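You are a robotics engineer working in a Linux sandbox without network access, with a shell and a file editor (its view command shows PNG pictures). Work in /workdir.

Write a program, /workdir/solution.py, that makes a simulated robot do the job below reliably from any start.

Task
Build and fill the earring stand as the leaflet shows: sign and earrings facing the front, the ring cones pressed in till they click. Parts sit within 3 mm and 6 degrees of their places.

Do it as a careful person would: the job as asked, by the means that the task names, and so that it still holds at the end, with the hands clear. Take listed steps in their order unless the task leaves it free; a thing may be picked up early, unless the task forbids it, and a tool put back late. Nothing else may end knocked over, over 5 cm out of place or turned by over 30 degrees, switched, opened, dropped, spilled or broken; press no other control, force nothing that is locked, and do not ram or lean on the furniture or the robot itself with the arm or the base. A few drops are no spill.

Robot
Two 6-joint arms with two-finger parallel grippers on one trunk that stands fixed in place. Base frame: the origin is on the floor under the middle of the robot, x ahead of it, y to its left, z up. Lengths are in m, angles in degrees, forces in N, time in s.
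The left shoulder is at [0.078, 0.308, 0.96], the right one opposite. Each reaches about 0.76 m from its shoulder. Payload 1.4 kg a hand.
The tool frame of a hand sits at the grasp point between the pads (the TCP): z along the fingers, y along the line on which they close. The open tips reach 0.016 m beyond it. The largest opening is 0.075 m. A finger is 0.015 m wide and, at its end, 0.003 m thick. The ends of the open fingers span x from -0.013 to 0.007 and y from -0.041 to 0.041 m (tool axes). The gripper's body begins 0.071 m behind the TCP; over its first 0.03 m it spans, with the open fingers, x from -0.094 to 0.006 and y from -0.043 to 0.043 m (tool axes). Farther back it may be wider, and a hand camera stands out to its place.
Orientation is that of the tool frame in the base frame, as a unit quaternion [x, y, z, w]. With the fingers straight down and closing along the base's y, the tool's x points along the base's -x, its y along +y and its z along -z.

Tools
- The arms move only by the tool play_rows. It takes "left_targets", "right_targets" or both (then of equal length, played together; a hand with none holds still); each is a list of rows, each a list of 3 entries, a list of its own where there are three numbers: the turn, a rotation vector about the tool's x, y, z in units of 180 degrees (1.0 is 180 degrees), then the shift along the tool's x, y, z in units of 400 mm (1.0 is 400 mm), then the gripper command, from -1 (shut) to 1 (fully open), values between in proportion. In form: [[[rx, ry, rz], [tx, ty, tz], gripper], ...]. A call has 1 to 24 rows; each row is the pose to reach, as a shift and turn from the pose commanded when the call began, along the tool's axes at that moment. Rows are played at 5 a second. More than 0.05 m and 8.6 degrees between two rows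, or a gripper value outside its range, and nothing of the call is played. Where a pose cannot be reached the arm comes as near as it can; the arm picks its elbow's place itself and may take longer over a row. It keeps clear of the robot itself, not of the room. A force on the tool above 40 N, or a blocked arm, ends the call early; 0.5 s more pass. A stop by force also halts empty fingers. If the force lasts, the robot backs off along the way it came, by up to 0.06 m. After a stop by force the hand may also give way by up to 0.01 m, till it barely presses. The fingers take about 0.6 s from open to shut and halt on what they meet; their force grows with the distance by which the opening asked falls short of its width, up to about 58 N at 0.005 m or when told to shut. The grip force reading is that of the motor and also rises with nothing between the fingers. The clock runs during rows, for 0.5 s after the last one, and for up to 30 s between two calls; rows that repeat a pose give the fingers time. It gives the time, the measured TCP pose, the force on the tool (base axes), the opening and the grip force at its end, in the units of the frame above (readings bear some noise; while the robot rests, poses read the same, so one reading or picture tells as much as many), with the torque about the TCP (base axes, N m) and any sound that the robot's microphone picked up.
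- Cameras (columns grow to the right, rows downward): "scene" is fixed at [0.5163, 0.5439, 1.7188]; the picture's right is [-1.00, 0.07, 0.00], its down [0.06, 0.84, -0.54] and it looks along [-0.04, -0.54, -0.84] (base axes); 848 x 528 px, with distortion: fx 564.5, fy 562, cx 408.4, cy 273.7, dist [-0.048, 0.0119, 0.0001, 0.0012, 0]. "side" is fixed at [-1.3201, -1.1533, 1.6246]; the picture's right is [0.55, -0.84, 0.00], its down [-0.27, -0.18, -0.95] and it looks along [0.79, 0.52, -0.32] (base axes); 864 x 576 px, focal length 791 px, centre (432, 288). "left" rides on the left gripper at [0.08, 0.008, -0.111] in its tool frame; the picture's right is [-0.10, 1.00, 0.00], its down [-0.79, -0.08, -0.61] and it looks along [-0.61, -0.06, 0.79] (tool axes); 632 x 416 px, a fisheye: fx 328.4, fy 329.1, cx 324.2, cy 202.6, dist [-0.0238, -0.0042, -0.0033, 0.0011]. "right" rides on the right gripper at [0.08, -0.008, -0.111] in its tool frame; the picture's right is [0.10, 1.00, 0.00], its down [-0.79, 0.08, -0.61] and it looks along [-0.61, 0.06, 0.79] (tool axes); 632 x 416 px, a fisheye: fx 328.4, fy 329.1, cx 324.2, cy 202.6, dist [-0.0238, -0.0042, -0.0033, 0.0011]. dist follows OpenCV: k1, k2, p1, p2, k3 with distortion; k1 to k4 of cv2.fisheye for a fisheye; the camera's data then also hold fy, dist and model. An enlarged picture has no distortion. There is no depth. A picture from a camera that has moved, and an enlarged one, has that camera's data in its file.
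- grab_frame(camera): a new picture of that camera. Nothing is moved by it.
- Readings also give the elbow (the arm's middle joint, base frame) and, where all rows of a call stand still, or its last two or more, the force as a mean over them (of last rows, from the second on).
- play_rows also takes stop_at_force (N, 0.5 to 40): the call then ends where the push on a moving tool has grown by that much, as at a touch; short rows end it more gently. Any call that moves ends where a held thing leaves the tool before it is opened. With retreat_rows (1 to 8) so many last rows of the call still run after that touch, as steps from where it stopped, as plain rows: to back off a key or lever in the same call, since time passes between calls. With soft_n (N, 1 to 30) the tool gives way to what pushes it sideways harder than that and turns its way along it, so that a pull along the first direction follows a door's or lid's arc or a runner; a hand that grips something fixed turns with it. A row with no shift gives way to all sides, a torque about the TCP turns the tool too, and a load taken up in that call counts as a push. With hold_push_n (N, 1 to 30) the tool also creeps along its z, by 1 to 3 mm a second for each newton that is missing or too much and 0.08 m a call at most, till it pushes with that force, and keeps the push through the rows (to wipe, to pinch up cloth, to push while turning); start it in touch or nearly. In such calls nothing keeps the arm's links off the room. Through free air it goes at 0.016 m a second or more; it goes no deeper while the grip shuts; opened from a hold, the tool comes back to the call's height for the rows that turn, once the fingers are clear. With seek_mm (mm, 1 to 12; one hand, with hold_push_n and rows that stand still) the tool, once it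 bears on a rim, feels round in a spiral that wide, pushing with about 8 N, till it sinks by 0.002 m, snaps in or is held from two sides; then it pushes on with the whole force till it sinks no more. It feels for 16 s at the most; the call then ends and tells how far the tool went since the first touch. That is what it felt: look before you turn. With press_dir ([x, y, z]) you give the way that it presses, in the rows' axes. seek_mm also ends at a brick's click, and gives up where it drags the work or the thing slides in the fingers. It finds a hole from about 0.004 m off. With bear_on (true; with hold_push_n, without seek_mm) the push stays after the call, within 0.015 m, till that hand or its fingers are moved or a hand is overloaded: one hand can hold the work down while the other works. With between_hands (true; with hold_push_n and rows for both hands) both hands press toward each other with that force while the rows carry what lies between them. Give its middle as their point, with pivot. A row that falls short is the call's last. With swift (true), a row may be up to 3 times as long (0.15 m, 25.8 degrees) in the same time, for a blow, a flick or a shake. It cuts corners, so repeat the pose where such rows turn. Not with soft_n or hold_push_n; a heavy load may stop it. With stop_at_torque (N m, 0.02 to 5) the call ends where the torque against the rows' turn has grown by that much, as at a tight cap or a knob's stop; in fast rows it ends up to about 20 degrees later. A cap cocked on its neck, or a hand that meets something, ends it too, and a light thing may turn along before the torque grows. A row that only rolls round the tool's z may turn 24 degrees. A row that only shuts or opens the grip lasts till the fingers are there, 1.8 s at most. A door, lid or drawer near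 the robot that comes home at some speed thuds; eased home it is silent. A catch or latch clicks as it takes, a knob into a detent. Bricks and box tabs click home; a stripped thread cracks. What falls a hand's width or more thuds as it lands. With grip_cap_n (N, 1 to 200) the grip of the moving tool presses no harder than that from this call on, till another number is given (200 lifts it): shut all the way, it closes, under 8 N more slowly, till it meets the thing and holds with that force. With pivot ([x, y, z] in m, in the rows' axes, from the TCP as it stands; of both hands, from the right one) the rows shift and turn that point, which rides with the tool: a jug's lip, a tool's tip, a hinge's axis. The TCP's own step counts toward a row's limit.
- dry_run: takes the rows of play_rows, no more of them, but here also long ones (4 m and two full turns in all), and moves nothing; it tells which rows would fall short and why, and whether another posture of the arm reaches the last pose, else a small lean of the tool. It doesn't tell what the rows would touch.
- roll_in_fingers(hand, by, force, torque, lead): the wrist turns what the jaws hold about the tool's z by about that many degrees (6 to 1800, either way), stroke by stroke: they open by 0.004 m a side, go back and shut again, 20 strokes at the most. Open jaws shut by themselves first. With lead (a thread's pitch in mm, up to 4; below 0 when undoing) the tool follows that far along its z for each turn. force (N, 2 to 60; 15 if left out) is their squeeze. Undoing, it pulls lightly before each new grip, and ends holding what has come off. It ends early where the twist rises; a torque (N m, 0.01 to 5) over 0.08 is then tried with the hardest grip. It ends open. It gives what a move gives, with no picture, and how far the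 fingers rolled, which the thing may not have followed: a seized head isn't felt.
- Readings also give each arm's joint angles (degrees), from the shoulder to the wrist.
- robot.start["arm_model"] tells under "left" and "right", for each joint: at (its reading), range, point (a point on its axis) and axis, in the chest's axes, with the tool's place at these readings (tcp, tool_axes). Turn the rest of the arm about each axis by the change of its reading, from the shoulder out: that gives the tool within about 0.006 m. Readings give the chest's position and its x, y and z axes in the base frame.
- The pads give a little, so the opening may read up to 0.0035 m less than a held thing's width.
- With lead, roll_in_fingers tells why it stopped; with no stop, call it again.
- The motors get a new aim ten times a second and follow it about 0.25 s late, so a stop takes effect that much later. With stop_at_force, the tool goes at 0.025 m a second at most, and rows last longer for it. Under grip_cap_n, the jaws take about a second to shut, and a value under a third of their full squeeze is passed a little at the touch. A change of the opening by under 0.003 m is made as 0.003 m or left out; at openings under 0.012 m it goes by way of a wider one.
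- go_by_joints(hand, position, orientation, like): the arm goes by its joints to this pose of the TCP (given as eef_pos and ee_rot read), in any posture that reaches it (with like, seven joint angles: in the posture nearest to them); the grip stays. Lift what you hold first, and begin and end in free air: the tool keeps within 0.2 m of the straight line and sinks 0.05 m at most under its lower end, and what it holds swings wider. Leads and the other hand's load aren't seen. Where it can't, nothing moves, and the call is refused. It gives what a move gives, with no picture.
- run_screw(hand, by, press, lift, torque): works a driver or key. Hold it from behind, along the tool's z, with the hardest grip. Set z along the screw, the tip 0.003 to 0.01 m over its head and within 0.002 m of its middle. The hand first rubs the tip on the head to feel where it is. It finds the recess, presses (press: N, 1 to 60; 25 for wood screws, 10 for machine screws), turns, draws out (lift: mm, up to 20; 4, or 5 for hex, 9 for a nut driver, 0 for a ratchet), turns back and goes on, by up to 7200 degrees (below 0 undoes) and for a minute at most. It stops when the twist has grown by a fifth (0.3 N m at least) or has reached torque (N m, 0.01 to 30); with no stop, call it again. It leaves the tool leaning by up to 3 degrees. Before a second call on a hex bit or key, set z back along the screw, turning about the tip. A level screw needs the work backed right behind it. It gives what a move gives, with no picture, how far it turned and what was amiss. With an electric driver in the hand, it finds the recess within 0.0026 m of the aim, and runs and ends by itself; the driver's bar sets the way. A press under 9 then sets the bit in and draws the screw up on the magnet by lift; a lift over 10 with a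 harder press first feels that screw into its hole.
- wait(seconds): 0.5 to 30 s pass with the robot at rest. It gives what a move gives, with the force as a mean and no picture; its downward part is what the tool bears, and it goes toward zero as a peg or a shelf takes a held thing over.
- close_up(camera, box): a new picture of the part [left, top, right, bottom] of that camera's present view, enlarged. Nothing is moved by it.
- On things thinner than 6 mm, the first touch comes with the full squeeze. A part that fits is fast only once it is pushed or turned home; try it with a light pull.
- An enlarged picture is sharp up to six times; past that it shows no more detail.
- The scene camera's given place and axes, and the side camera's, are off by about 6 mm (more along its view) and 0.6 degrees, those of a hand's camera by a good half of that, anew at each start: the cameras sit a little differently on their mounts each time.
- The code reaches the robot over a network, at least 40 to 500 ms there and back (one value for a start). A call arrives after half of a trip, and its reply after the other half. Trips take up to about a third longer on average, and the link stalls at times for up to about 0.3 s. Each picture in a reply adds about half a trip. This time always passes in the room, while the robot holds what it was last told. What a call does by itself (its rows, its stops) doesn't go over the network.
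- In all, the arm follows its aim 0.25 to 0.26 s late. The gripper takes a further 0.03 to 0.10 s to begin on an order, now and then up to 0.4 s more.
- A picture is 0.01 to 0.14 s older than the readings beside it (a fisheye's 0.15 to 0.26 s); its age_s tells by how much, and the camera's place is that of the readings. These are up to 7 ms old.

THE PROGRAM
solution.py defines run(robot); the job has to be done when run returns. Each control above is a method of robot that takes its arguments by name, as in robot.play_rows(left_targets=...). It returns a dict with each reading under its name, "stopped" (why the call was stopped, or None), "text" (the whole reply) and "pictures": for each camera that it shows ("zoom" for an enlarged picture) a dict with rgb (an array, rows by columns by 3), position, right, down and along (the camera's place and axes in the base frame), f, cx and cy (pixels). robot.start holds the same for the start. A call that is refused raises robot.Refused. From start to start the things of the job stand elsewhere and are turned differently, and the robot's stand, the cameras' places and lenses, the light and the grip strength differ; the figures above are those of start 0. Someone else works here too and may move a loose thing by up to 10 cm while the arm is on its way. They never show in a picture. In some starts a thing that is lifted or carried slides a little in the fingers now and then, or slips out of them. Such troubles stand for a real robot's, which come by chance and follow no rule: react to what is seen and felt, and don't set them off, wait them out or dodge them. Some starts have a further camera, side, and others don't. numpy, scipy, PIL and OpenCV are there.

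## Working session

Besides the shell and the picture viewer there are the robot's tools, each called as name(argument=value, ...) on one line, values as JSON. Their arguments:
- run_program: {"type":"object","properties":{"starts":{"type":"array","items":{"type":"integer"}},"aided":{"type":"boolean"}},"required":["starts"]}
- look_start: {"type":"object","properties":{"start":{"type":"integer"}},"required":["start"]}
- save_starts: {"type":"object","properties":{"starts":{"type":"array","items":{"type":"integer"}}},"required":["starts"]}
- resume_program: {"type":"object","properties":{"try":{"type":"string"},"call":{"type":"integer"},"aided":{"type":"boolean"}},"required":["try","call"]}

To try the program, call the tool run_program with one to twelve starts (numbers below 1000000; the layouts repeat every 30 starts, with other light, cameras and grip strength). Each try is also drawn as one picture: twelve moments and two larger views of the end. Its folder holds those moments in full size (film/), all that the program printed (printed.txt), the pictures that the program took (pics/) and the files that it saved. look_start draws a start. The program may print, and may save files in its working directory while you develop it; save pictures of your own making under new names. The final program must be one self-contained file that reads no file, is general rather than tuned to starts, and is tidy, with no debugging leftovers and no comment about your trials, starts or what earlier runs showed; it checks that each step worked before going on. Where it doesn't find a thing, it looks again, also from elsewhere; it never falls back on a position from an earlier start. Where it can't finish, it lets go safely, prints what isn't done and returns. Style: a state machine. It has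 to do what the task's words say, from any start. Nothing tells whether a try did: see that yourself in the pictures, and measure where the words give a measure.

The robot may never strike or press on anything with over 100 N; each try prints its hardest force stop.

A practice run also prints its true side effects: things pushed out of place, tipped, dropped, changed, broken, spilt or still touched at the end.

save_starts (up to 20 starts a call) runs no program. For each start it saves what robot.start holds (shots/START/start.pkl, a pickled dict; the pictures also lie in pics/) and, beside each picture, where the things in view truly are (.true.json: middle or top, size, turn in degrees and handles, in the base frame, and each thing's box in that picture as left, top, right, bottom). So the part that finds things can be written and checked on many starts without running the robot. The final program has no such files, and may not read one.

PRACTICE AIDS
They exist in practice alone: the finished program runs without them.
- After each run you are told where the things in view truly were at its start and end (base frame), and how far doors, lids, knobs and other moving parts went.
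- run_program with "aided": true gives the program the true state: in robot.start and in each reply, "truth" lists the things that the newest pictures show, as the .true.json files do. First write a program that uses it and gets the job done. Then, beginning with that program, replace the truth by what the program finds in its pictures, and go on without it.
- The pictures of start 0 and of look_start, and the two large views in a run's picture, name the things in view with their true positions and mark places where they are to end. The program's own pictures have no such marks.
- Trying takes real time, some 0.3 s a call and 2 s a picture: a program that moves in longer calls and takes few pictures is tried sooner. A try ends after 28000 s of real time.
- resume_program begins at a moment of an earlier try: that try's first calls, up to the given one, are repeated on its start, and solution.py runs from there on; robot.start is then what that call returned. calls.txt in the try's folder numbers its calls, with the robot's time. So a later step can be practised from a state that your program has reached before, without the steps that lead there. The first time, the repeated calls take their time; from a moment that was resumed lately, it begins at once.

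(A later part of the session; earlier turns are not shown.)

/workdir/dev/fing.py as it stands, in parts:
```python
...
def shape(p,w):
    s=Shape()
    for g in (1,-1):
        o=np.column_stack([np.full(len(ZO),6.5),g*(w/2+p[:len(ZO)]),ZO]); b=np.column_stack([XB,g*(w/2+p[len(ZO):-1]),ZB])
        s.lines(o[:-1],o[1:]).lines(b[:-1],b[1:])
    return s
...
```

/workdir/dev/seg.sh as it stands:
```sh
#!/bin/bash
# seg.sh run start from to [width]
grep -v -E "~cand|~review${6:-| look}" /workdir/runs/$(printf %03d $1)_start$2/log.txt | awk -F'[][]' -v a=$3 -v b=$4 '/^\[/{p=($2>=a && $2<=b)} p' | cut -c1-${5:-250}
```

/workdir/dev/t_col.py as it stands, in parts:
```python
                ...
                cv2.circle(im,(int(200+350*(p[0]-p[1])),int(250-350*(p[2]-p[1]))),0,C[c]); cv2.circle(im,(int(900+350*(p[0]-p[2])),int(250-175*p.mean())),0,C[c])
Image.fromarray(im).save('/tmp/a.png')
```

```bash
cd /workdir; sed -n 221,520p src/e_bench.py
```

```text
                best = min(best, (cost + max(0, 20 / least - 3), (arm, yaw, grip, place)), key=lambda pair: pair[0])
        if best[1] is None:
            return None
        arm, yaw, grip, place = best[1]
        part.local = part.local @ at(rotation=turned(yaw))
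        return arm, grip, place

    def meeting_places(self, part):
        """Poses in the air, each with a cost, in which one hand can hold a part out to the other."""
        middle = pose(-np.mean(part.shape.bounds, 0))
        return [(abs(tilt) / 45 + abs(y) / 100 + abs(x - 380) / 50, at(x, y, 950, turned(yaw) @ turned(tilt, EY)) @ middle)
                for x in (340, 380, 420) for y in (-70, 0, 70) for yaw in range(0, 360, 45) for tilt in (-40, -20, 0, 20, 40)]

    def choose_meeting(self, giver, taker, places):
        """The giver's pose in which the taker can grip the load for one of some places; None if there is none."""
        part, grip, camera = giver.load, giver.grip_pose(), giver.camera.local
        tools = [(cost, place @ grip) for cost, place in self.meeting_places(part)]
        tools = [(cost + 60 / margin, tool) for cost, tool in tools for margin in [giver.posture(tool)[1]] if margin > 8]
        try:
            for _, tool in sorted(tools, key=lambda pair: pair[0])[:25]:
                giver.camera.local = tool @ giver.mount
                points = apply(tool, self.hand_points(giver.width, part, grip))
                if self.clearance(points, part) > 24 and self.choose_grip([taker], part, places):
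                    return tool
        finally:
            giver.camera.local = camera
        return None

    def ground(self, points):
        """The height, in the tray's frame, of the level surface under all of the points; None if there is none."""
        x, y, _ = (apply(inv(self.tray.frame), points) / MM).T
        if x.min() > -204 and x.max() < 119 and np.abs(y).max() < 397:
            return 0.0
        if x.min() > -225 and x.max() < 150 and np.abs(y).min() > 410 and np.abs(y).max() < 510:
            return -TRAY_HEIGHT
        return None

    def free_places(self, part, keep_off):
        """Places where a part can stand clear of all else and of a body, the handiest ones first."""
        places = []
        for x, y, yaw in np.ndindex(10, 41, 4):
            place = self.tray.frame @ at(-190 + 15 * x, -500 + 25 * y, 0, turned(45 * yaw))
            points = apply(place, part.shape.points[::5])
            ground = self.ground(points)
            if ground is None or keep_off.shape.distance(apply(inv(keep_off.frame), points), 20 * MM) < 20 * MM:
                continue
            room = self.clearance(points * [1, 1, 0] + apply(self.tray.frame, 29 * MM * EZ) * EZ, part, 30)
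            if room > 17:
                reach = math.hypot(place[0, 3] - 0.36, (abs(place[1, 3]) - 0.25) / 2)
                places.append((min(yaw, 4 - yaw) + 60 / room + 15 * reach, raised(place, ground)))
        return sorted(places, key=lambda pair: pair[0])[:60]

    def free_stock(self, part):
        """The empty slots or holes in the stock that take a part just as its seat does."""
        kin = [other for other in self.cheeks + self.cones + self.cards if other.kind is part.kind]
        places = [self.tray.frame @ other.berths[0][1] for other in kin]
        return [place for place in places if all(other is part or gap(place, other.frame)[0] > 15 * MM for other in kin)]

    def spots_for(self, arm):
        """Poses in which a hand's load, turned as it is, just touches the tray with room around it; the best first."""
        part, grip = arm.load, arm.grip_pose()
        rest = laid_down(part.shape, part.frame[:3, :3])
        points, places = self.hand_points(arm.width + 15, part, grip), []
        for x, y, yaw in product(range(-180, 60, 20), range(-380, 381, 20), (0, 45, -45, 90, -90)):
            place = self.tray.frame @ at(x, y, 0, turned(yaw)) @ rest
            if self.ground(apply(place, part.shape.points[::5])) == 0 and arm.posture(place @ grip)[1] > 5:
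                room = self.clearance(apply(raised(place @ grip, 12), points), part, 14)
                if room > 10:
                    places.append((abs(yaw) / 45 + gap(place, part.frame)[0] / 0.1 - room, place))
        return [place for _, place in sorted(places, key=lambda pair: pair[0])]

    def route(self, arm, start, goal, top, back):
        """Joint readings along a way that rises to a height, draws back, crosses over and comes down."""
        ends = []
        for tool in (start, goal):
            rise = max(0.0, top - tool[2, 3]) / MM
            frames = [raised(tool, height) for height in np.linspace(0, rise, int(rise / 30) + 2)]
            ends.append(frames + [shifted(frames[-1], -back * MM * EX)])
        low, high = arm.chain.limits + np.array([[2.0], [-2.0]]) * DEG
        corners = np.clip([arm.angles] + [arm.posture(tool)[0] for tool in ends[0][1:] + ends[1][::-1]], low, high)
        frames = [arm.chain.forward(angles) for angles in corners]
        lengths = np.cumsum([0] + [(gap(a, b) / (MM, DEG / 5)).max() + 1e-6 for a, b in zip(frames, frames[1:])])
        marks = lengths[-1] * (1 - np.cos(np.linspace(0, math.pi, int(lengths[-1] / 22) + 4))) / 2
        return np.column_stack([np.interp(marks, lengths, joint) for joint in corners.T])

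    def travel(self, arm, goal, opening=None):
        """Takes the hand and its load to a pose by the lowest way that is clear."""
        start = arm.tool
        points = self.hand_points(max(arm.opening, opening or 0), arm.load, arm.load and arm.grip_pose())
        at_ends = [self.clearance(apply(tool, points), arm.load, arm=arm) for tool in (start, goal)]
        lowest, best = min(start[2, 3], goal[2, 3]), (-math.inf, None)
        for lift, back in ((0, 0), (40, 0), (80, 0), (120, 0), (160, 0), (60, 90), (200, 0), (130, 90), (250, 0), (220, 90)):
            path, spare = self.route(arm, start, goal, lowest + lift * MM, back), 0.0
            for angles in np.concatenate([path, (path[1:] + path[:-1]) / 2]):
                tool = arm.chain.forward(angles + arm.offset(angles))
                wanted = min(22, *(room - 2 + gap(tool, end)[0] / MM / 8 for room, end in zip(at_ends, (start, goal))))
                spare = min(spare, self.clearance(apply(tool, points), arm.load, arm=arm) - wanted)
                if spare < best[0]:
                    break
            best = max(best, (spare, path), key=lambda pair: pair[0])
            if spare >= 0:
                break
        arm.play(best[1][1:] + arm.slack, opening)

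    def fit_sight(self, arm, sight, doubts):
        """The best fit of a sight, with the doubts widened as far as need be, and its weakest agreement."""
        camera_doubt, best = arm.camera_doubt(), None
        for scale in (1, 3, 8):
            widened = {arm.camera: camera_doubt * min(scale, 1.5), **{body: scale * doubts[body] for body in doubts}}
            fit = Fit([sight], self.bodies, widened, self.other_hands(arm), starts=1500 * min(scale, 4))
            weakest = min((share for share, count in map(fit.agreement, [None, *doubts]) if count > 12), default=0.0)
            if best is None or weakest > best[0] + 0.06:
                best = weakest, fit, fit.state
            fit.undo()
            if best[0] > (0.72 if scale == 1 and doubts else 0.5):
                break
        return best

    def look(self, arm, focus, doubts=None):
        """Fits the hand camera's place, and the given bodies' within their doubts, to new pictures."""
        for enough in (0.6, 0.0):
            sight = Sight(arm.pictures(focus), arm.camera, hand_screen(inv(arm.mount), arm.width), arm.grey)
            weakest, fit, state = self.fit_sight(arm, sight, doubts or {})
            if weakest >= enough:
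                break
        self.fit = fit
        if fit.agreement()[0] < 0.3:
            raise Trouble("the hand camera's picture does not match the bench")
        fit.place(state)
        arm.learn()
        return fit

    def colour_credit(self, sights, part, frame):
        """From 0 to 1: how well the pictures have a part's colour where it would be in a pose."""
        if part.kind.tint is None:
            return 1.0
        core = apply(frame, (part.shape.points[::3] + np.mean(part.shape.bounds, 0)) / 2)
        colours = np.concatenate([colours_at(sight, core, self.resting(part)) - sight.grey for sight in sights])
        return min(1.0, likeness(colours, part.kind.tint).mean() / 0.6) ** 3 if len(colours) else 1.0

    def confirm(self, fit, part):
        """Gives a part up for lost if the pictures do not show it where they should; the base is left to a review."""
        share, count = fit.agreement(part)
        if share < 0.3 and count > 30:
            if part is not self.base:
                self.lose(part)
            raise Trouble(f"the {part.name} is not where it was")

    def resting(self, without=None):
        """The bodies that are not in a hand."""
        return [body for body in self.bodies if self.tray in body.lineage() and without not in body.lineage()]

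    def refit(self, sights, part, doubt):
        """Fits one part, with all that it carries, to pictures whose cameras are known."""
        carried_along = [body for body in self.bodies if part in body.lineage()]
        return Fit(sights, carried_along, {part: doubt}, self.resting(part), starts=400)

    def try_pose(self, sights, part, frame, doubt, starts=1500):
        """Fits a stand-in for a part, with all that it carries, around a pose. Gives the fit and the pose found."""
        probe = Body(part.shape, frame)
        riders = [Body(other.shape, inv(part.frame) @ other.frame, probe) for other in self.kit if part in other.lineage()[1:]]
        return Fit(sights, [probe] + riders, {probe: doubt}, self.resting(part), starts=starts), probe.frame

    def apart(self, kind, frame):
        """From 0 to 1: how well a pose keeps off the parts of a kind, whose edges it might borrow in a picture."""
        middles = apply(frame, np.mean(kind.shape.boxes, 1))
        distances = [part.shape.distance(apply(inv(part.frame), middles), 25 * MM) for part in self.parts if part.kind is kind]
        return max(0.0, min(distances, default=25 * MM)) / (25 * MM)

    def guesses(self, sight, part, region, count):
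        """Where in a region of the tray's frame a picture has the outline of such a part: level frames and poses on them."""
        finder = Finder(sight, self.tray.frame, region, self.resting(part), part.kind.tint)
        for rest in (laid_down(part.shape, rotation) for rotation in part.kind.rests):
            edges, half_turn = top_edges(part.shape, rest), 180 in part.kind.yaws
            for score, place in finder.best(edges, range(0, 180 if half_turn else 360, 2), count):
                if score > 0.12 * length_of(edges):
                    yield place, rest
                    if half_turn and abs(rest[2, 2]) < 0.5:
                        yield place @ at(rotation=turned(180)), rest

    def search(self, sights, part, regions, count):
        """Poses in which the pictures show such a part, each with its evidence, the best one first."""
        found = []
        for sight, region in zip(sights, regions):
            for (level, rest), askew in product(self.guesses(sight, part, region, count), (0, 1)):
                ray = apply(inv(level), sight.camera.frame[:3, 3])
                doubt = spread((2 + askew, 2, 1), (1 + 3 * askew, 1 + 8 * askew, 1))
                doubt = np.column_stack([doubt, np.r_[ray / ray[2] * 8 * MM, 0, 0, 0]])
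                fit, frame = self.try_pose(sights, part, level @ rest, carried(doubt, rest), 400 + 800 * askew)
                if fit.convincing and -3 < self.clearance(apply(frame, part.shape.points), part) < 6:
                    found.append((fit.evidence * (1 - 0.1 * askew) * self.colour_credit(sights, part, frame), frame))
        return sorted(found, key=lambda pair: -pair[0])

    def search_nearby(self, sight, part):
        """Makes sure that a loose part is where it is thought to be, and not a little aside or on another side."""
        middle = apply(part.local, np.mean(part.shape.bounds, 0)) / MM
        found = self.search([sight], part, [[(value - 120, value + 120) for value in middle[:2]]], 1)
        own = self.refit([sight], part, RESTING).evidence * self.colour_credit([sight], part, part.frame)
        evidence, frame = found[0] if found else (0.0, part.frame)
        self.note("nearby %.0f" % own, evidence, part, None)
        if max(own, evidence) < 8:
            self.lose(part)
            raise Trouble(f"the {part.name} is not where it was")
        middles = [apply(place, np.mean(part.shape.bounds, 0)) for place in (frame, part.frame)]
        if evidence > 1.1 * own + 4 and (math.dist(*middles) > 4 * MM or frame[:3, 2] @ part.frame[:3, 2] < 0.9):
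            part.rest_on(self.tray, frame)
            raise Moved(f"the {part.name} lies otherwise than it did")

    def search_hand(self, sight, arm):
        """Finds the load again after it has slid or turned between the fingers, from where it was last seen clearly."""
        part, grip, before = arm.load, arm.grip_pose(), arm.load.local
        down, trials = -arm.tool[2, :3] * (1, 0, 1), []
        for angle, fall in product(range(-54, 55, 9), (0, 12, 24)):
            part.local = inv(arm.mount) @ at(*fall * down, turned(angle, EY)) @ arm.mount @ arm.last_seen
            fit = Fit([sight], [part], {part: carried(SLID, inv(arm.grip_pose()))}, starts=400)
            if part.shape.distance(apply(arm.grip_pose(), finger_points(0)), 4 * MM) < 4 * MM:
                trials.append((fit.evidence, part.local))
        part.local = before
        evidence, local = max(trials, key=lambda pair: pair[0], default=(0, before))
        own = Fit([sight], [part], {part: carried(IN_HAND / 4, inv(grip))}, starts=100)
        self.note("hand", evidence, Body(part.shape, inv(before) @ local), own)
        if evidence > own.evidence + 0.1 * own.agreement()[1] + 3:
            part.local = local

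    def review(self, sights, enough):
        """Checks every part against pictures from above, and looks for those that are not in their places."""
        for part in self.resting()[1:]:
            if part not in self.lost:
                before, fit = part.local, self.refit(sights, part, 2 * RESTING)
                share, count = fit.agreement()
                self.note("review", share, part, fit)
                if count < 30 or share < 0.4 or gap(before, part.local)[0] < 2.5 * MM:
                    fit.undo()
                if count >= 30 and share < 0.4:
                    self.lose(part)
        middles = [apply(inv(self.tray.frame), sight.camera.frame[:3, 3])[1] / MM for sight in sights]
        regions = [((-250, 200), (max(y - 260, -600), min(y + 260, 600))) for y in middles]
        lying = {}
        for part in list(self.lost):
            if part.kind not in lying:
                count = 1 + sum(other.kind is part.kind for other in self.lost)
                lying[part.kind] = self.search(sights, part, regions, count) if part.kind.rests else []
            found = [(evidence, self.tray, frame) for evidence, frame in lying[part.kind]] + self.in_berths(sights, part)
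            found = [(evidence * self.apart(part.kind, frame), parent, frame) for evidence, parent, frame in found]
            evidence, parent, frame = max(found, key=lambda option: option[0], default=(0, None, None))
            self.note("found?", evidence, part, None)
            if evidence > enough:
                part.rest_on(parent, frame)
                self.lost.remove(part)
                self.note("found", evidence, part, None)

    def in_berths(self, sights, part):
        """The evidence, support and pose for each earlier place of a part in which the pictures show it, maybe askew."""
        found = []
        for (parent, local), scale in product(part.berths[:1] + part.berths[1:][-3:], (1, 6)):
            if parent not in self.lost:
                doubt = scale * spread((0.7, 0.7, 0.5), (1.5, 1.5, 0.5))
                fit, frame = self.try_pose(sights, part, parent.frame @ local, doubt)
                self.note("berth " + part.name, scale, Body(part.shape, frame), fit)
                if fit.convincing:
                    credit = self.colour_credit(sights, part, frame) * (1.3 if scale == 1 else 1.0)
                    found.append((fit.evidence * credit, parent, frame))
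        return found

    def check_side(self, sight, part):
        """Makes sure that a rail that was taken up from its side is held out with its slots on top."""
        before, middle = part.local, pose(np.mean(part.shape.bounds, 0))
        evidence = []
        for local in (before @ middle @ at(rotation=turned(180, EY)) @ inv(middle), before):
            part.local = local
            evidence.append((Fit([sight], [part], {part: RESTING}, starts=400).evidence, local))
        part.local = max(evidence, key=lambda pair: pair[0])[1]
        self.note("side", evidence[0][0] - evidence[1][0], part, None)
        if part.local is not before:
            raise Moved(f"the {part.name} is held the other way up")

    def grey_in(self, sight):
        """The colour that the tray's felt has in a picture."""
        felt = np.array([(x, y, 0) for x in range(-195, -95, 10) for y in range(-390, 391, 10)]) * MM
        return np.median(colours_at(sight, apply(self.tray.frame, felt), self.bodies), 0)

    def read_colours(self, sight):
        """Tells the colour of each card whose face a picture shows."""
        face = np.array([(-1.2, y, z) for y in range(-18, 19, 3) for z in range(16, 55, 3)]) * MM
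        for card in self.cards:
            if card.colour is None and card not in self.lost:
                colours = colours_at(sight, apply(card.frame, face), self.bodies) - sight.grey
                if len(colours) > 25 and np.ptp(np.median(colours, 0)) > 0.12:
                    card.colour = ("red", "green", "blue")[np.median(colours, 0).argmax()]
```

```bash
cd /workdir; sed -n 1,290p src/f_job.py
```

```text
# ---------------------------------------------------------------- handling

class Hands:
    """The skills that the job is made of."""

    def __init__(self, arms, bench):
        self.arms, self.bench = arms, bench

    def go_home(self, arm):
        home = at(230, 470 if arm.side == "left" else -470, 1020, hand_turn(0, 10))
        if gap(arm.tool, home)[0] > 60 * MM:
            self.bench.travel(arm, home)

    def make_way_for(self, arm):
        for other in self.arms:
            if other is not arm:
                self.go_home(other)

    def overlook(self, arm, ahead, aside, height, lean):
        """Looks at the tray from a place above it (mm from its middle), and returns what the camera saw."""
        self.make_way_for(arm)
        x, y, z = self.bench.tray.frame[:3, 3] / MM + (ahead, aside * (1 if arm.side == "left" else -1), height)
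        tools = [at(np.clip(x, 255 + max(2 * lean, 0), 450), y, z + higher, hand_turn(0, lean + more))
                 for higher in (0, 40, 80) for more in range(0, 25, 3)]
        points = self.bench.hand_points(75, arm.load, arm.load and arm.grip_pose())
        for tool in tools:
            if arm.posture(tool)[1] > 2 and self.bench.clearance(apply(tool, points), arm.load) > 15:
                break
        self.bench.travel(arm, tool, None if arm.load else 75)
        if not len(arm.sights):
            arm.find_mount(arm.pictures() + [View(arm.robot.start["pictures"][arm.side])])
        sight = self.bench.look(arm, None).sights[0]
        arm.grey = self.bench.grey_in(sight)
        sight = sight._replace(camera=Body(None, arm.camera.frame), grey=arm.grey)
        self.bench.read_colours(sight)
        return sight

    def approach(self, arm, target, look, point, tolerance, opening=None):
        """Brings the hand to a pose that is measured anew with each look, till a point is near enough to its place."""
        if not self.bench.other_hands(arm):
            self.make_way_for(arm)
        height = next((h for h in (45, 30, 20) if arm.posture(raised(target(), h))[1] > 2.5), 12)
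        self.bench.travel(arm, raised(target(), height), opening)
        look()
        for _ in range(6):
            aimed = target()
            arm.land(aimed)
            look()
            arm.correct(aimed, 0.9)
            error = difference(arm.tool @ inv(target()) @ pose(point()), pose(point()))
            self.note("hover", error)
            if np.abs(error[:2]).max() < tolerance * MM and np.abs(error[3:]).max() < 0.7 * tolerance * DEG:
                return
            if error[2] > 10 * MM:
                break
        if np.abs(error[:3]).max() > 6 * MM:
            raise Trouble(f"the {arm.side} hand does not get to its place")

    def seize(self, arm, part, grip):
        """Looks at a part from just above it, and closes the fingers on it."""
        kind, planned, shares = part.kind, part.frame, []
        handed = self.bench.tray not in part.lineage()

        def point():
            return (part.frame @ grip.frame)[:3, 3]

        def look_at_handed():
            fit = self.bench.look(arm, point(), {part.parent: OFFERED / (1 + len(shares))})
            shares.append(fit.agreement(part)[0])
            if kind is RAIL_KIND and len(shares) == 1:
                self.bench.check_side(fit.sights[0], part)
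            if shares[-1] < 0.3:
                raise Trouble(f"the {part.name} is not seen in the other hand")

        def look():
            fit = self.bench.look(arm, point(), {part: RESTING if part.frame[2, 2] > math.cos(3 * DEG) else ASKEW})
            shares.append(fit.agreement(part)[0])
            if part.parent is self.bench.tray and kind.rests and (len(shares) == 1 or shares[-1] < shares[-2] - 0.12):
                self.bench.search_nearby(fit.sights[0], part)
            self.bench.confirm(fit, part)
            if (gap(part.frame, planned) > (8 * MM, 6 * DEG)).any():
                raise Moved(f"the {part.name} has moved")

        self.approach(arm, lambda: part.frame @ at(*grip.up * kind.hover) @ grip.frame, look_at_handed if handed else look,
                      point, min(2.0, kind.room / 2), grip.width + 2 * kind.room)
        if not handed:
            part.berths.append((part.parent, part.local))
        arm.slide(part.frame @ grip.frame)
        arm.set_grip(0, kind.squeeze)
        self.note("grip %.1f" % arm.width, difference(arm.tool, part.frame @ grip.frame))
        if abs(arm.width - grip.width + 1) > 3.5:
            raise Trouble(f"the fingers did not close on the {part.name}")
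        arm.hold(part, grip.frame)

    def look_at_load(self, arm, focus, scale, doubts=None, pivot=0.0):
        """Measures how the load sits in the hand, and where the bodies are that it has to meet."""
        part, before = arm.load, arm.grip_pose()
        if arm.width < arm.held_width / 2:
            raise Trouble(f"the {part.name} has slipped out")
        doubt = np.hstack([scale * IN_HAND, spread(turn=(0, pivot, 0))])
        fit = self.bench.look(arm, focus, {part: carried(doubt, inv(before)), **(doubts or {})})
        if fit.agreement(part)[0] < 0.62:
            self.bench.search_hand(fit.sights[0], arm)
        else:
            arm.last_seen = part.local
        if doubts:
            self.bench.confirm(fit, self.bench.base)
        if (gap(arm.grip_pose(), before) > (8 * MM, 8 * DEG)).any():
            raise Moved(f"the {part.name} has slid in the fingers")

    def lift(self, arm):
        """Draws a part up. The arm is led as if it bore some newtons, or it would pull askew and jam the part."""
        part, start, point = arm.load, arm.load.frame, arm.grip_pose()[:3, 3]
        for force in (2.3, 5, 1):
            arm.push(start, point, force * EZ, 2)
            arm.push(raised(start, part.kind.depth + 2), point, force * EZ, 5)
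            self.note("lifted", difference(part.frame, start))
            if part.frame[2, 3] - start[2, 3] > 0.7 * part.kind.depth * MM:
                arm.push(raised(start, part.kind.depth + 14), point, force * EZ, 3)
                return self.look_at_load(arm, part.frame[:3, 3], 1.0)
            arm.push(start, point, -1 * EZ, 5)
        self.release(arm, part.berths[-1][0])
        raise Trouble(f"the {part.name} is stuck")

    def release(self, arm, support):
        part, opening = arm.load, arm.width + 1 + 2 * arm.load.kind.room
        arm.relax()
        part.rest_on(support, part.frame)
        arm.load = None
        arm.set_grip(opening)
        arm.slide(raised(arm.tool, part.kind.hover), 6)

    def pass_over(self, giver, taker, grip):
        """The taker grips the part that the giver holds out, and the giver draws back from it."""
        part = giver.load
        self.seize(taker, part, grip)
        giver.load = None
        giver.set_grip(giver.width + 1 + 2 * part.kind.room)
        giver.slide(giver.tool @ at(z=-45), 6)
        self.go_home(giver)
        self.look_at_load(taker, part.frame[:3, 3], 1.0)

    def set_down(self, arm, place):
        part = arm.load
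        self.approach(arm, lambda: raised(place, 8) @ arm.grip_pose(), lambda: self.look_at_load(arm, None, 0.4),
                      lambda: place[:3, 3], 4.0)
        arm.push(raised(place, -3), np.zeros(3), np.zeros(3), 6)
        arm.push(pose(part.frame[:3, 3], place[:3, :3]), np.zeros(3), -2 * EZ, 3)
        self.release(arm, self.bench.tray)
        part.rest_on(self.bench.tray, pose(np.r_[part.frame[:2, 3], place[2, 3]], place[:3, :3]))

    def lay_aside(self, arm):
        """Lowers the load, as it is held, onto a free spot and lets it go there."""
        part, grip = arm.load, arm.grip_pose()
        places = self.bench.spots_for(arm)
        if not places:
            raise Trouble(f"there is no room to put the {part.name} down")
        self.bench.travel(arm, raised(places[0], 30) @ grip)
        arm.slide(places[0] @ grip)
        self.release(arm, self.bench.tray)

    def draw(self, arm, place):
        """Draws the held base over the tray. It trails the grip at its side, and the soft arm falls short."""
        base, start, slack = arm.load, arm.load.frame, arm.slack
        side = np.sign(arm.grip_pose()[1, 3])
        beyond = place @ at(-4, -4 * side, 0, turned(-1.8 * side))
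        count = int(gap(start, place)[0] / (12 * MM)) + 1
        for share in np.minimum(np.arange(1, count + 3) / count, 1):
            aimed = blend(start, beyond, share) @ arm.grip_pose()
            arm.play(np.linspace(arm.command, arm.drive(aimed), 5)[1:])
            arm.correct(aimed, 0.6, 12)
        arm.slack = slack
        self.release(arm, self.bench.tray)
        base.rest_on(self.bench.tray, pose(np.r_[base.frame[:2, 3], place[2, 3]], rot(rotvec(base.frame) * EZ)))
        self.bench.look(arm, None, {base: spread((4, 4, 0), (0, 0, 2))})

    def insert(self, arm, seat, doubts, sweeps):
        """Sets the held part down tilted beside its seat, slides it till it catches, rights it and presses it home.

        Tells whether it went in."""
        part, kind = arm.load, arm.load.kind
        toe = np.array(kind.toe) * MM

        def stage(shift, tilted):
            return seat() @ kind.staged(shift, tilted)

        def toe_offset():
            return (apply(inv(seat()) @ part.frame, toe) - toe) / MM

        def past(sweep):
            return toe_offset() @ sweep.way > sweep.beyond + kind.ledge and toe_offset()[2] > kind.depth - 3

        def missed(sweep):
            """The toe may only seem to have run past the seat, where the part has turned in the fingers."""
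            if past(sweep):
                look(2 * kind.pivot)
                self.trace.append("L" + str(toe_offset().round(1)))
            return past(sweep)

        def highest():
            return kind.heights(inv(seat()) @ part.frame).max()

        def push(shift, tilted, sideways, rows):
            arm.push(stage(shift, tilted), toe, seat()[:3, :3] @ (sideways - kind.down * EZ), rows)
            self.trace.append(str(((apply(inv(seat()) @ part.frame, toe) - toe) / MM).round(1)))

        def slide(sweep, later):
            aside = -sum(other.way * other.offset for other in later)
            count = max(3, round((sweep.offset + sweep.beyond) / 3))
            caught = max(min(kind.slack - 2, 3), min(highest(), sweep.drop + 5) - 0.5 * sweep.drop)
            for step in range(1, count + 1):
                along = step / count * (sweep.offset + sweep.beyond) - sweep.offset
                force = sweep.way * kind.sideways * min(step / 3, 1)
                push(aside + along * sweep.way + toe_offset()[2] * EZ, [sweep, *later], force, 4)
                if missed(sweep):
                    return False
                if sweep.beyond and highest() < caught:
                    break
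            lower = max(sum(other.drop for other in later), toe_offset()[2] - sweep.drop)
            push(aside + 0.6 * along * sweep.way + lower * EZ, later, sweep.way * kind.sideways / 2, 7)
            return not missed(sweep)

        def look(pivot=0.0):
            self.look_at_load(arm, apply(seat(), toe), 0.4, doubts, pivot)

        def press():
            push(np.zeros(3), [], np.zeros(3), 5)
            arm.push(seat(), np.mean(kind.ends, 0) * MM, -1.5 * kind.down * EZ, 4)
            arm.push(part.frame, toe, -0.5 * EZ, 3)
            look(kind.pivot)
            self.note(" ".join(self.trace) + "\n      pressed", difference(inv(seat()) @ part.frame, np.eye(4)))
            self.trace.clear()
            return highest()

        start = kind.offset(sweeps)
        self.approach(arm, lambda: stage(start + 5 * EZ, sweeps) @ arm.grip_pose(), look, lambda: apply(seat(), toe), 1.3)
        arm.push(stage(start - 2 * EZ, sweeps), toe, np.zeros(3), 7)
        self.trace = []
        push(start, sweeps, np.zeros(3), 3)
        if not all(slide(sweep, sweeps[index + 1:]) for index, sweep in enumerate(sweeps)):
            self.note(" ".join(self.trace) + "\n      pressed MISSED", np.r_[toe_offset() * MM, 0, 0, 0])
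            return False
        last, left = sweeps[-1], press()
        for sign in (-1, 1, -1):
            if kind.slack < left < kind.depth - max(2, sweeps[0].drop - 3):
                slide(last._replace(way=sign * last.way, offset=0), [])
                left = press()
        return left <= kind.slack and np.abs(toe_offset()[:2]).max() < kind.ledge + 2

    def seat_load(self, arm, seat, doubts):
        """Inserts the held part; if it does not go in, lifts it and tries again."""
        part, kind = arm.load, arm.load.kind
        rooms = [self.bench.room_to_enter(arm, part, seat(), arm.grip_pose(), arm.width, way) for way in kind.tactics]
        tactics = [way for way, room in zip(kind.tactics, rooms) if room >= min(5, max(rooms))]
        for sweeps in (tactics * 3)[:3]:
            if self.insert(arm, seat, doubts, sweeps):
                return
            self.note("FAILED", np.zeros(6))
            arm.push(raised(seat(), kind.depth + 8), arm.grip_pose()[:3, 3], 3 * EZ, 7)
        raise Trouble(f"the {part.name} does not go in")

    def click_in(self, arm, seat):
        """Presses harder and harder till the held part is heard to snap in."""
        for force in (8, 11, 14, 18, 22, 27, 31):
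            if "snap" not in arm.heard:
                arm.push(seat, np.zeros(3), -force * EZ, 4, strict=False)
                self.note("press %d %s" % (force, arm.heard), difference(arm.load.frame, seat))
        arm.push(seat, np.zeros(3), -1 * EZ, 4, strict=False)
        return "snap" in arm.heard


# ---------------------------------------------------------------- the job

CARD_ROWS = {"top": ("red", "green", "blue"), "middle": ("blue", "red", "green"), "bottom": ("green", "blue", "red")}
WORKING_DISTANCE = 0.42
VIEWPOINTS = [[(-210, aside, 230, -9) for aside in (110, 350)], [(-130, aside, 240, 5) for aside in (30, 230, 430)]]


@dataclass(eq=False)
class Seat:
    """A place on the stand, in the frame of the base or of the part in another seat, with the part that is in it."""

    name: str
    kind: Kind
    local: np.ndarray
    support: object = None
    colour: str = None
    part: Part = None
```

```bash
cd /workdir; sed -n 291,580p src/f_job.py
```

```text
    def takes(self, part):
        return part.kind is self.kind and part.colour == self.colour


def leaflet():
    """The seats in the order in which the leaflet fills them."""
    sides = (("right", -1), ("left", 1))
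    cheeks = [Seat(f"{name} cheek", CHEEK_KIND, at(CHEEK_X, side * CHEEK_Y)) for name, side in sides]
    rails = [Seat(f"{name} rail", RAIL_KIND, at(CHEEK_X + x, 0, z - STEP_NOTCH - RAIL_NOTCH))
             for name, (x, z) in zip(CARD_ROWS, STEPS[::-1])]
    sign = Seat("sign", SIGN_KIND, at(CHEEK_X + FORK[0], 0, FORK[1] - FORK_DEPTH - SIGN_NOTCH))
    cards = [Seat(f"{colour} card of the {name} row", CARD_KIND, at(0, slot * CARD_PITCH, RAIL_HEIGHT - CARD_DEPTH), rail, colour)
             for rail, name in zip(rails, CARD_ROWS) for slot, colour in zip((-1, 0, 1), CARD_ROWS[name])]
    cones = [Seat(f"{name} ring cone", CONE_KIND, at(HOLE_X, side * HOLE_Y)) for name, side in sides]
    return cheeks + rails + [sign] + cards + cones


class Job:
    """The state machine: each state is a method that returns the next one."""

    PATIENCE = 8

    def __init__(self, robot):
        self.robot = robot
        self.arms = [Arm(robot, side) for side in ("left", "right")]
        self.seats = leaflet()
        self.bench = self.hands = None
        self.arm = self.part = self.grip = self.place = self.places = self.seat = self.then = None
        self.troubles = self.plans = self.most_filled = 0
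        self.inspected = self.regrip = False

    def run(self):
        state = self.locate_kit
        while state:
            try:
                state = state()
            except (Trouble, self.robot.Refused) as trouble:
                print(f"{state.__name__}: {trouble}")
                self.hands.note("TROUBLE " + str(trouble), np.zeros(6))
                self.troubles += 1
                if self.troubles > self.PATIENCE:
                    state = self.give_up
                elif isinstance(trouble, Moved):
                    state = self.plan
                else:
                    self.regrip, state = state == self.fit_in, self.recover

    def locate_kit(self):
        for camera in ("scene", "side", "left", "right") * 2:
            if camera in self.robot.start["pictures"]:
                self.bench = Bench.seen_in(View(self.robot.grab_frame(camera=camera)["pictures"][camera]), self.arms)
                if self.bench:
                    self.hands = Hands(self.arms, self.bench)
                    return self.calibrate
        print("The kit is not found; nothing is done.")
        return None

    def calibrate(self):
        for arm in self.arms:
            self.hands.go_home(arm)
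        for arm in self.arms:
            self.hands.overlook(arm, -170, 230, 200, 25)
        return self.survey

    def survey(self):
        """Checks the whole bench from above, and from more places if a part is missing or troubles pile up."""
        sights = []
        for viewpoints, enough in zip(VIEWPOINTS, (55, 15)):
            sights += [self.hands.overlook(arm, *viewpoint) for arm in self.arms[::-1] for viewpoint in viewpoints]
            if self.troubles < 3 or viewpoints is VIEWPOINTS[-1]:
                self.bench.review(sights, enough)
                if not self.bench.lost:
                    break
        for seat in self.seats:
            if seat.part and not self.sits_well(seat, seat.part, leeway=1.7):
                seat.part = None
        if self.bench.lost:
            raise Trouble(f"a {self.bench.lost[0].name} is not found")
        return self.plan

    def support_of(self, seat):
        return seat.support.part if seat.support else self.bench.base

    def is_ready(self, seat):
        """Whether what a seat is made of is in place."""
        if seat.kind in (RAIL_KIND, SIGN_KIND):
            return all(other.part for other in self.seats if other.kind is CHEEK_KIND)
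        return self.support_of(seat) is not None

    def sits_well(self, seat, part, leeway=1.0):
        """A part that is down at its seat's height is held in place sideways, more closely than pictures can tell."""
        if part in self.bench.lost or part.parent is not self.support_of(seat):
            return False
        off = inv(seat.local) @ part.local
        if leeway == 1 or np.abs(off[:3, 3]).max() > 2.5 * MM: self.hands.note("sits " + seat.name, difference(off, np.eye(4)))
        return (np.abs(part.kind.heights(off)).max() < leeway * 3.5 and np.abs(off[:2, 3]).max() < part.kind.ledge * MM
                and off[2, 2] > math.cos(leeway * 7 * DEG))

    def working_place(self):
        """Where the base has to lie for the arms to reach all of its seats."""
        kit = self.bench.tray.frame
        wanted = apply(inv(kit), (WORKING_DISTANCE, 0.02, kit[2, 3])) / MM
        return kit @ at(np.clip(wanted[0], -110, 0), np.clip(wanted[1], -12, 33), BASE_HEIGHT)

    def go_on(self, arm, places, then):
        """Goes on with a part that is in a hand: to one of some places if the grip allows it, else to a new grip."""
        bench, part = self.bench, arm.load
        self.arm, self.part, self.places = arm, part, places
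        direct = [(place, part.kind.snap, then) for _, place in places]
        detours = [(place, 0, self.restock) for place in bench.free_stock(part)]
        if part.kind.rests:
            detours += [(place, 0, self.park) for _, place in bench.free_places(part, bench.base)]
        for self.place, force, state in detours + direct if self.regrip else direct + detours:
            if bench.can_set(arm, self.place, force):
                return state
        return self.hand_over if places else self.put_down

    def begin(self, part, places, then):
        """Sets out to take a part to one of some places, if need be by a detour; None if no grip serves."""
        bench = self.bench
        for arm in self.arms:
            if arm.load is part:
                return self.go_on(arm, places, then)
        choice = bench.choose_grip(self.arms, part, places)
        if choice is None and part.kind is RAIL_KIND:
            choice, then = bench.choose_grip(self.arms, part, bench.free_places(part, bench.base)), self.park
        if choice is None and part.kind is RAIL_KIND:
            choice, then = bench.choose_grip(self.arms, part, bench.meeting_places(part), SIDE_GRIPS), self.plan
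        if choice is None:
            return None
        self.part, self.then, (self.arm, self.grip, self.place) = part, then, choice
        self.hands.note("===== %s %s %s %s" % (self.then.__name__, part.name, self.arm.side, self.grip.frame[:3, 2]), np.r_[self.place[:3, 3], self.grip.frame[:3, 3] / MM * DEG])
        return self.fetch

    def bring_base(self):
        """Clears the base's way of rails, then draws it to where the arms can work on it."""
        bench, place = self.bench, self.working_place()
        lane = Body(Shape().solid((-110, -140, -30), (200, 140, 30)), place)
        held = [arm.load for arm in self.arms if arm.load]
        rails = [rail for rail in bench.rails if lane.shape.distance(apply(inv(place) @ rail.frame, RAIL.points), MM) < 0]
        for rail in held or rails:
            state = self.begin(rail, bench.free_places(rail, lane), self.park)
            if state:
                return state
        state = not rails and self.begin(bench.base, [(0, place)], self.draw_base)
        if not state:
            raise Trouble("the base cannot be drawn nearer")
        return state

    def plan(self):
        """Chooses the next part and its way, in the leaflet's order."""
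        bench, held = self.bench, [arm.load for arm in self.arms if arm.load]
        self.plans += 1
        if self.plans > 2 * self.PATIENCE:
            return self.give_up
        begun = any(seat.part for seat in self.seats) or any(part.kind is not RAIL_KIND for part in held)
        if not begun and bench.base.frame[0, 3] > self.working_place()[0, 3] + 20 * MM:
            return self.bring_base
        empty = [seat for seat in self.seats if seat.part is None]
        if not empty:
            return self.finish if self.inspected else self.inspect
        self.inspected = False
        spare = [part for part in bench.parts if all(seat.part is not part for seat in self.seats)]
        if held:
            empty = [seat for seat in empty if seat.takes(held[0]) and self.is_ready(seat)]
            if not empty:
                return self.begin(held[0], [], None)
        seat = self.seat = empty[0]
        place = self.support_of(seat).frame @ seat.local
        for part in held or sorted(spare, key=lambda part: gap(part.frame, place)[0] > 30 * MM):
            state = seat.takes(part) and self.begin(part, [(0, place)], self.fit_in)
            if state:
                return state
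        for part in filter(seat.takes, spare):
            bench.lose(part)
        raise Trouble(f"no grip serves for the {seat.name}")

    def put_down(self):
        for arm in self.arms:
            if arm.load:
                self.hands.lay_aside(arm)
        return self.survey

    def fetch(self):
        self.regrip = False
        self.hands.seize(self.arm, self.part, self.grip)
        if self.part is not self.bench.base:
            self.hands.lift(self.arm)
        return self.then

    def hand_over(self):
        giver, taker = self.arm, self.arms[1 - self.arms.index(self.arm)]
        self.hands.make_way_for(giver)
        meeting = self.bench.choose_meeting(giver, taker, self.places)
        if meeting is None:
            raise Trouble(f"the {self.part.name} sits badly in the hand")
        self.bench.travel(giver, meeting)
        choice = self.bench.choose_grip([taker], self.part, self.places)
        if choice is None:
            raise Trouble(f"the {taker.side} hand cannot take the {self.part.name} over")
        self.hands.note("===== take %s" % choice[1].frame[:3, 2], np.r_[meeting[:3, 3], choice[1].frame[:3, 3] / MM * DEG])
        self.hands.pass_over(giver, taker, choice[1])
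        return self.plan

    def restock(self):
        """Puts a part that sits badly in the hand back into the stock, to be gripped anew."""
        self.hands.seat_load(self.arm, lambda: self.place, {})
        self.hands.release(self.arm, self.bench.tray)
        self.part.rest_on(self.bench.tray, self.place)
        self.bench.confirm(self.bench.look(self.arm, self.place[:3, 3], {self.part: RESTING}), self.part)
        return self.plan

    def park(self):
        self.hands.set_down(self.arm, self.place)
        self.bench.confirm(self.bench.look(self.arm, self.part.frame[:3, 3], {self.part: RESTING}), self.part)
        return self.plan

    def draw_base(self):
        self.hands.draw(self.arm, self.place)
        self.hands.note("base", difference(self.bench.base.frame, self.place))
        return self.plan

    def fit_in(self):
        arm, part, support = self.arm, self.part, self.support_of(self.seat)

        def seat():
            return support.frame @ self.seat.local

        doubts = {self.bench.base: RESTING / 2}
        doubts.update({other.part: SEATED for other in self.seats if other.part and other.kind is CHEEK_KIND})
        doubts.setdefault(support, SEATED)
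        part.berths.append((support, self.seat.local))
        arm.heard = ""
        self.hands.seat_load(arm, seat, doubts)
        if part.kind.snap and not self.hands.click_in(arm, seat()):
            raise Trouble(f"the {self.seat.name} does not click")
        self.hands.release(arm, support)
        part.local = self.seat.local
        self.bench.confirm(self.bench.look(arm, part.frame[:3, 3], {**doubts, part: RESTING}), part)
        if not self.sits_well(self.seat, part):
            raise Moved(f"the {self.seat.name} does not sit well")
        self.seat.part = part
        filled = sum(seat.part is not None for seat in self.seats)
        if filled > self.most_filled:
            self.most_filled, self.troubles, self.plans = filled, 0, 0
        return self.plan

    def inspect(self):
        self.inspected = True
        return self.survey

    def ease_off(self, arm):
        """Takes a hand off whatever it touches; a part that is no longer in its fingers has to be found again."""
        arm.slack = np.zeros(6)
        arm.relax()
        if arm.load is self.bench.base:
            self.hands.release(arm, self.bench.tray)
        elif arm.load and arm.width < arm.held_width / 2:
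            self.bench.lose(arm.load)
            arm.load = None
        if arm.load is None and arm.opening == 0:
            arm.set_grip(arm.width + 10)

    def recover(self):
        for arm in self.arms:
            self.ease_off(arm)
        return self.survey if all(len(arm.sights) for arm in self.arms) else self.calibrate

    def give_up(self):
        for arm in self.arms:
            try:
                self.ease_off(arm)
                if arm.load:
                    self.hands.lay_aside(arm)
                self.hands.go_home(arm)
            except (Trouble, self.robot.Refused) as trouble:
                print(f"give_up: {trouble}")
        empty = [seat.name for seat in self.seats if seat.part is None]
        print("Not done: " + (", ".join(empty) or "the last check") + ".")

    def finish(self):
        for arm in self.arms:
            self.hands.go_home(arm)
        print("The earring stand is built and filled.")
```

```bash
cd /workdir; for f in $(cat dev/core); do awk -v f=$f 'length>120{print f":"FNR": "length}' $f; done; grep -n "note(\|trace\|self.fit\b" $(cat dev/core) | cut -c1-90; ls; ls shots | wc -l; python3 -c "import pyflakes; print(pyflakes.__version__)"; python3 -c "import pycodestyle"; python3 --version
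```

```text
src/d_arm.py:85: 123
src/e_bench.py:65: 121
src/e_bench.py:75: 122
src/e_bench.py:83: 132
src/e_bench.py:85: 122
src/e_bench.py:218: 123
src/e_bench.py:231: 123
src/e_bench.py:232: 126
src/e_bench.py:238: 121
src/e_bench.py:277: 121
src/e_bench.py:312: 125
src/e_bench.py:381: 127
src/e_bench.py:387: 127
src/e_bench.py:391: 125
src/e_bench.py:463: 121
src/e_bench.py:473: 121
src/f_job.py:86: 123
src/f_job.py:238: 122
src/f_job.py:303: 130
src/f_job.py:386: 127
src/f_job.py:423: 178
src/f_job.py:431: 122
src/f_job.py:492: 123
src/a_base.py:23:    angle = math.atan2(np.linalg.norm(sine), (np.trace(matrix[:3, :3]) - 
src/e_bench.py:346:        self.fit = fit
src/e_bench.py:420:        self.note("nearby %.0f" % own, evidence, part, None)
src/e_bench.py:441:        self.note("hand", evidence, Body(part.shape, inv(before) @ loca
src/e_bench.py:451:                self.note("review", share, part, fit)
src/e_bench.py:466:            self.note("found?", evidence, part, None)
src/e_bench.py:470:                self.note("found", evidence, part, None)
src/e_bench.py:479:                self.note("berth " + part.name, scale, Body(part.shape,
src/e_bench.py:493:        self.note("side", evidence[0][0] - evidence[1][0], part, None)
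src/f_job.py:53:            self.note("hover", error)
src/f_job.py:92:        self.note("grip %.1f" % arm.width, difference(arm.tool, part.frame
src/f_job.py:119:            self.note("lifted", difference(part.frame, start))
src/f_job.py:199:                self.trace.append("L" + str(toe_offset().round(1)))
src/f_job.py:207:            self.trace.append(str(((apply(inv(seat()) @ part.frame, toe) 
src/f_job.py:233:            self.note(" ".join(self.trace) + "\n      pressed", differenc
src/f_job.py:234:            self.trace.clear()
src/f_job.py:240:        self.trace = []
src/f_job.py:243:            self.note(" ".join(self.trace) + "\n      pressed MISSED", np
src/f_job.py:260:            self.note("FAILED", np.zeros(6))
src/f_job.py:269:                self.note("press %d %s" % (force, arm.heard), difference(
src/f_job.py:330:                self.hands.note("TROUBLE " + str(trouble), np.zeros(6))
src/f_job.py:386:        if leeway == 1 or np.abs(off[:3, 3]).max() > 2.5 * MM: self.hands
src/f_job.py:423:        self.hands.note("===== %s %s %s %s" % (self.then.__name__, part.n
src/f_job.py:492:        self.hands.note("===== take %s" % choice[1].frame[:3, 2], np.r_[m
src/f_job.py:511:        self.hands.note("base", difference(self.bench.base.frame, self.pl
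__pycache__
bp.py
dev
mont.py
old
pics
runs
shots
solution.py
src
start0
summ.py
30
Python 3.13.15Traceback (most recent call last):
  File "<string>", line 1, in <module>
    import pyflakes; print(pyflakes.__version__)
    ^^^^^^^^^^^^^^^
ModuleNotFoundError: No module named 'pyflakes'
Traceback (most recent call last):
  File "<string>", line 1, in <module>
    import pycodestyle
ModuleNotFoundError: No module named 'pycodestyle'
```

```bash
cd /workdir; ls runs 2>/dev/null | tail -15; ls -d */ ; ls shots/0 shots/0/pics; cat dev/story.sh; cat dev/var.py | head -40
```

```text
032_start195
032_start196
032_start197
033_start198
033_start199
033_start200
033_start201
033_start202
033_start203
033_start204
033_start205
033_start206
033_start207
033_start208
033_start209
__pycache__/
dev/
old/
pics/
runs/
shots/
src/
start0/
shots/0:
pics
start.pkl

shots/0/pics:
000_left.json
000_left.png
000_left.true.json
000_right.json
000_right.png
000_right.true.json
000_scene.json
000_scene.png
000_scene.true.json
000_side.json
000_side.png
000_side.true.json
#!/bin/bash
# story.sh run start from to [width]: the main events only
dev/seg.sh $1 $2 $3 $4 ${5:-170} | grep -E "=====|TROUBLE|~found |nearby|FAILED|MISSED|~hand|~side|grip [0-9]|base \[|END" | sed -E 's/ +/ /g; s/\[ /[/g; s/\[0. 0. 0.\]//g'
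# per-variant outcome: RUN
import re,glob,sys,collections,numpy as np
R=collections.defaultdict(list)
for d in sorted(glob.glob('/workdir/runs/%03d_start*'%int(sys.argv[1]))):
    txt=open(d+'/log.txt').read(); n=0; tr=''
    for m in re.finditer(r'\[(\d+)\] +(VARIANT[^\n]*|hover|\[[^\n]*\n +pressed[^\n]*)',txt):
        g=m.group(2)
        if g=='hover': n=0
        elif g.startswith('['):
            n+=1
            if n==1: tr=g
        else:
            w=g.split(); R[w[1]].append((w[2],n,d[-3:]+':'+m.group(1),tr,g))
for k in sorted(R):
    v=R[k]; print(k,len(v),'skipped',sum(x[0]=='skipped' for x in v),'failed',sum(x[0]=='False' for x in v),'needed wiggle',sum(x[0]=='True' and x[1]>1 for x in v))
    if len(sys.argv)>2:
      for x in v:
        if x[0]=='False' or (k in sys.argv[2]): print('    ',x[2],x[0][0],x[1],' '.join('%.0f/%.0f/%.0f'%tuple(np.array(t.split(),float)) for t in re.findall(r'\[([^\]]*)\]',x[3])[:-1]),'|',re.sub(r' +',' ',x[4][15:])[:60])
```

```bash
cd /workdir; python3 - <<'E'
import json,glob
t=json.load(open('shots/0/pics/000_scene.true.json'))
print(type(t), [ (x['name']) for x in (t if isinstance(t,list) else t.get('things',[]))])
E
ls pics | head; ls runs/033_start209 | head -20
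```

```text
<class 'dict'> ['stepped cheek', 'stepped cheek', 'slotted card rail', 'slotted card rail', 'slotted card rail', 'earring sign', 'red earring card', 'blue earring card', 'green earring card', 'green earring card', 'red earring card', 'blue earring card', 'blue earring card', 'green earring card', 'red earring card', 'ring cone']
calls.txt
film
film.png
log.pkl
log.txt
look001.jpg
look001.pkl
look002.jpg
look002.pkl
look003.jpg
look003.pkl
look004.jpg
look004.pkl
look005.jpg
look005.pkl
look006.jpg
look006.pkl
look007.jpg
look007.pkl
look008.jpg
```

View /workdir/shots/0/pics/000_scene.png

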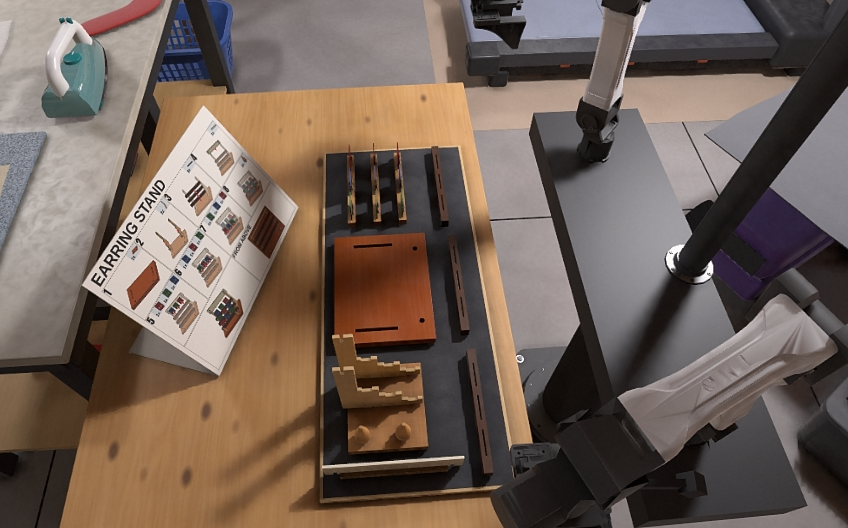

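```bash
cd /workdir; python3 - <<'E'
import cv2,numpy as np,glob
ref=cv2.imread('shots/0/pics/000_scene.png')
quad=np.float32([(83,285),(205,106),(298,209),(217,375)])
W,H=600,400
Hr=cv2.getPerspectiveTransform(quad,np.float32([(0,0),(W,0),(W,H),(0,H)]))
up=lambda im:cv2.resize(im,None,fx=2,fy=2,interpolation=cv2.INTER_CUBIC)
m=np.zeros(ref.shape[:2],np.uint8); cv2.fillPoly(m,[quad.astype(int)],255)
sift=cv2.SIFT_create(); k0,d0=sift.detectAndCompute(up(ref),up(m))
tiles=[]
for s in range(30):
    f=glob.glob('shots/%d/pics/000_scene.png'%s)
    if not f: continue
    im=cv2.imread(f[0]); k,d=sift.detectAndCompute(up(im),None)
    ms=[a for a,b in cv2.BFMatcher().knnMatch(d0,d,2) if a.distance<0.85*b.distance]
    Hm,inl=cv2.findHomography(np.float32([k[a.trainIdx].pt for a in ms])/2,np.float32([k0[a.queryIdx].pt for a in ms])/2,cv2.RANSAC,2)
    t=cv2.warpPerspective(im,Hr@Hm,(W,H),flags=cv2.INTER_CUBIC)[165:235,:460]
    t=cv2.convertScaleAbs(t,alpha=200/np.percentile(t,90)); cv2.putText(t,'%d'%s,(425,60),0,0.6,(0,0,255),2); tiles.append(t)
while len(tiles)%3: tiles.append(0*tiles[0])
cv2.imwrite('/tmp/a.png',np.vstack([np.hstack(tiles[i:i+3]) for i in range(0,len(tiles),3)]))
E
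```

```text
(no output)
```

View /tmp/a.png

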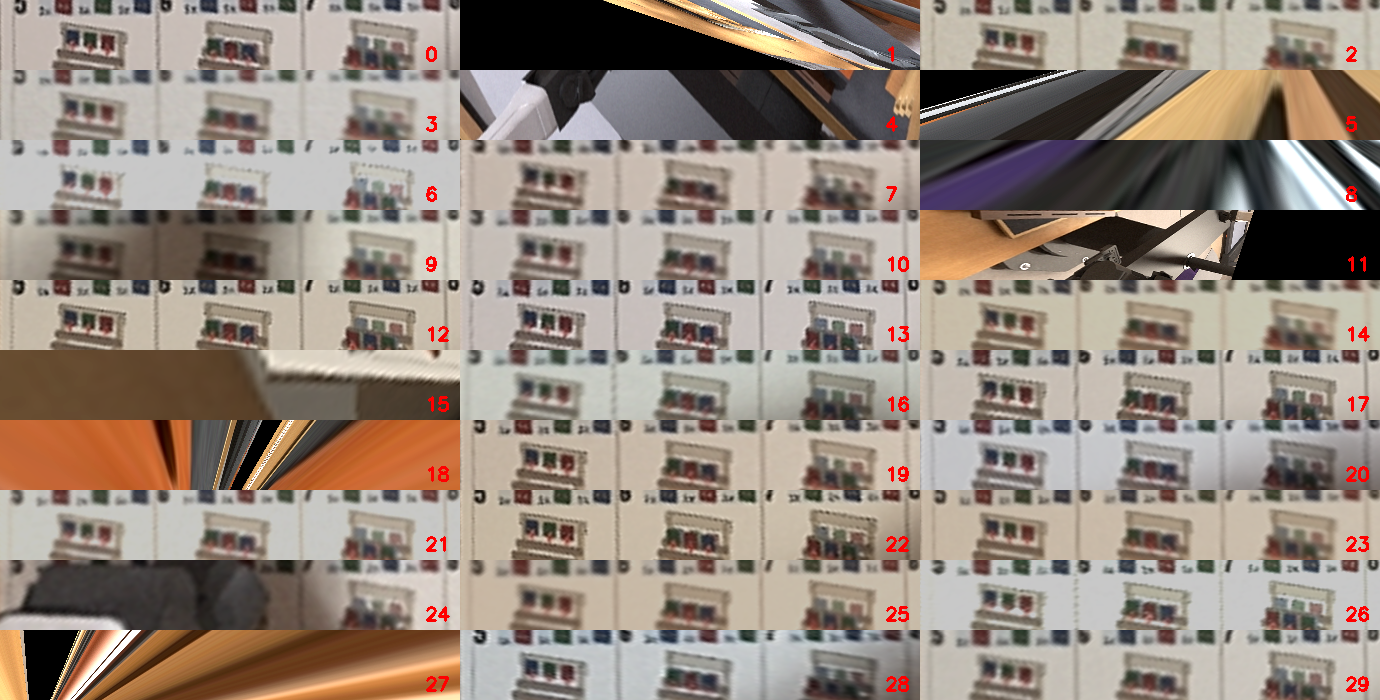

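```bash
cd /workdir; python3 - <<'E'
import cv2,numpy as np
t=[cv2.resize(cv2.imread('shots/%d/pics/000_scene.png'%s),(636,396),interpolation=cv2.INTER_AREA) for s in (1,4,5,8,11,15,18,27)]
cv2.imwrite('/tmp/a.png',np.vstack([np.hstack(t[i:i+2]) for i in range(0,8,2)]))
E
```

```text
(no output)
```

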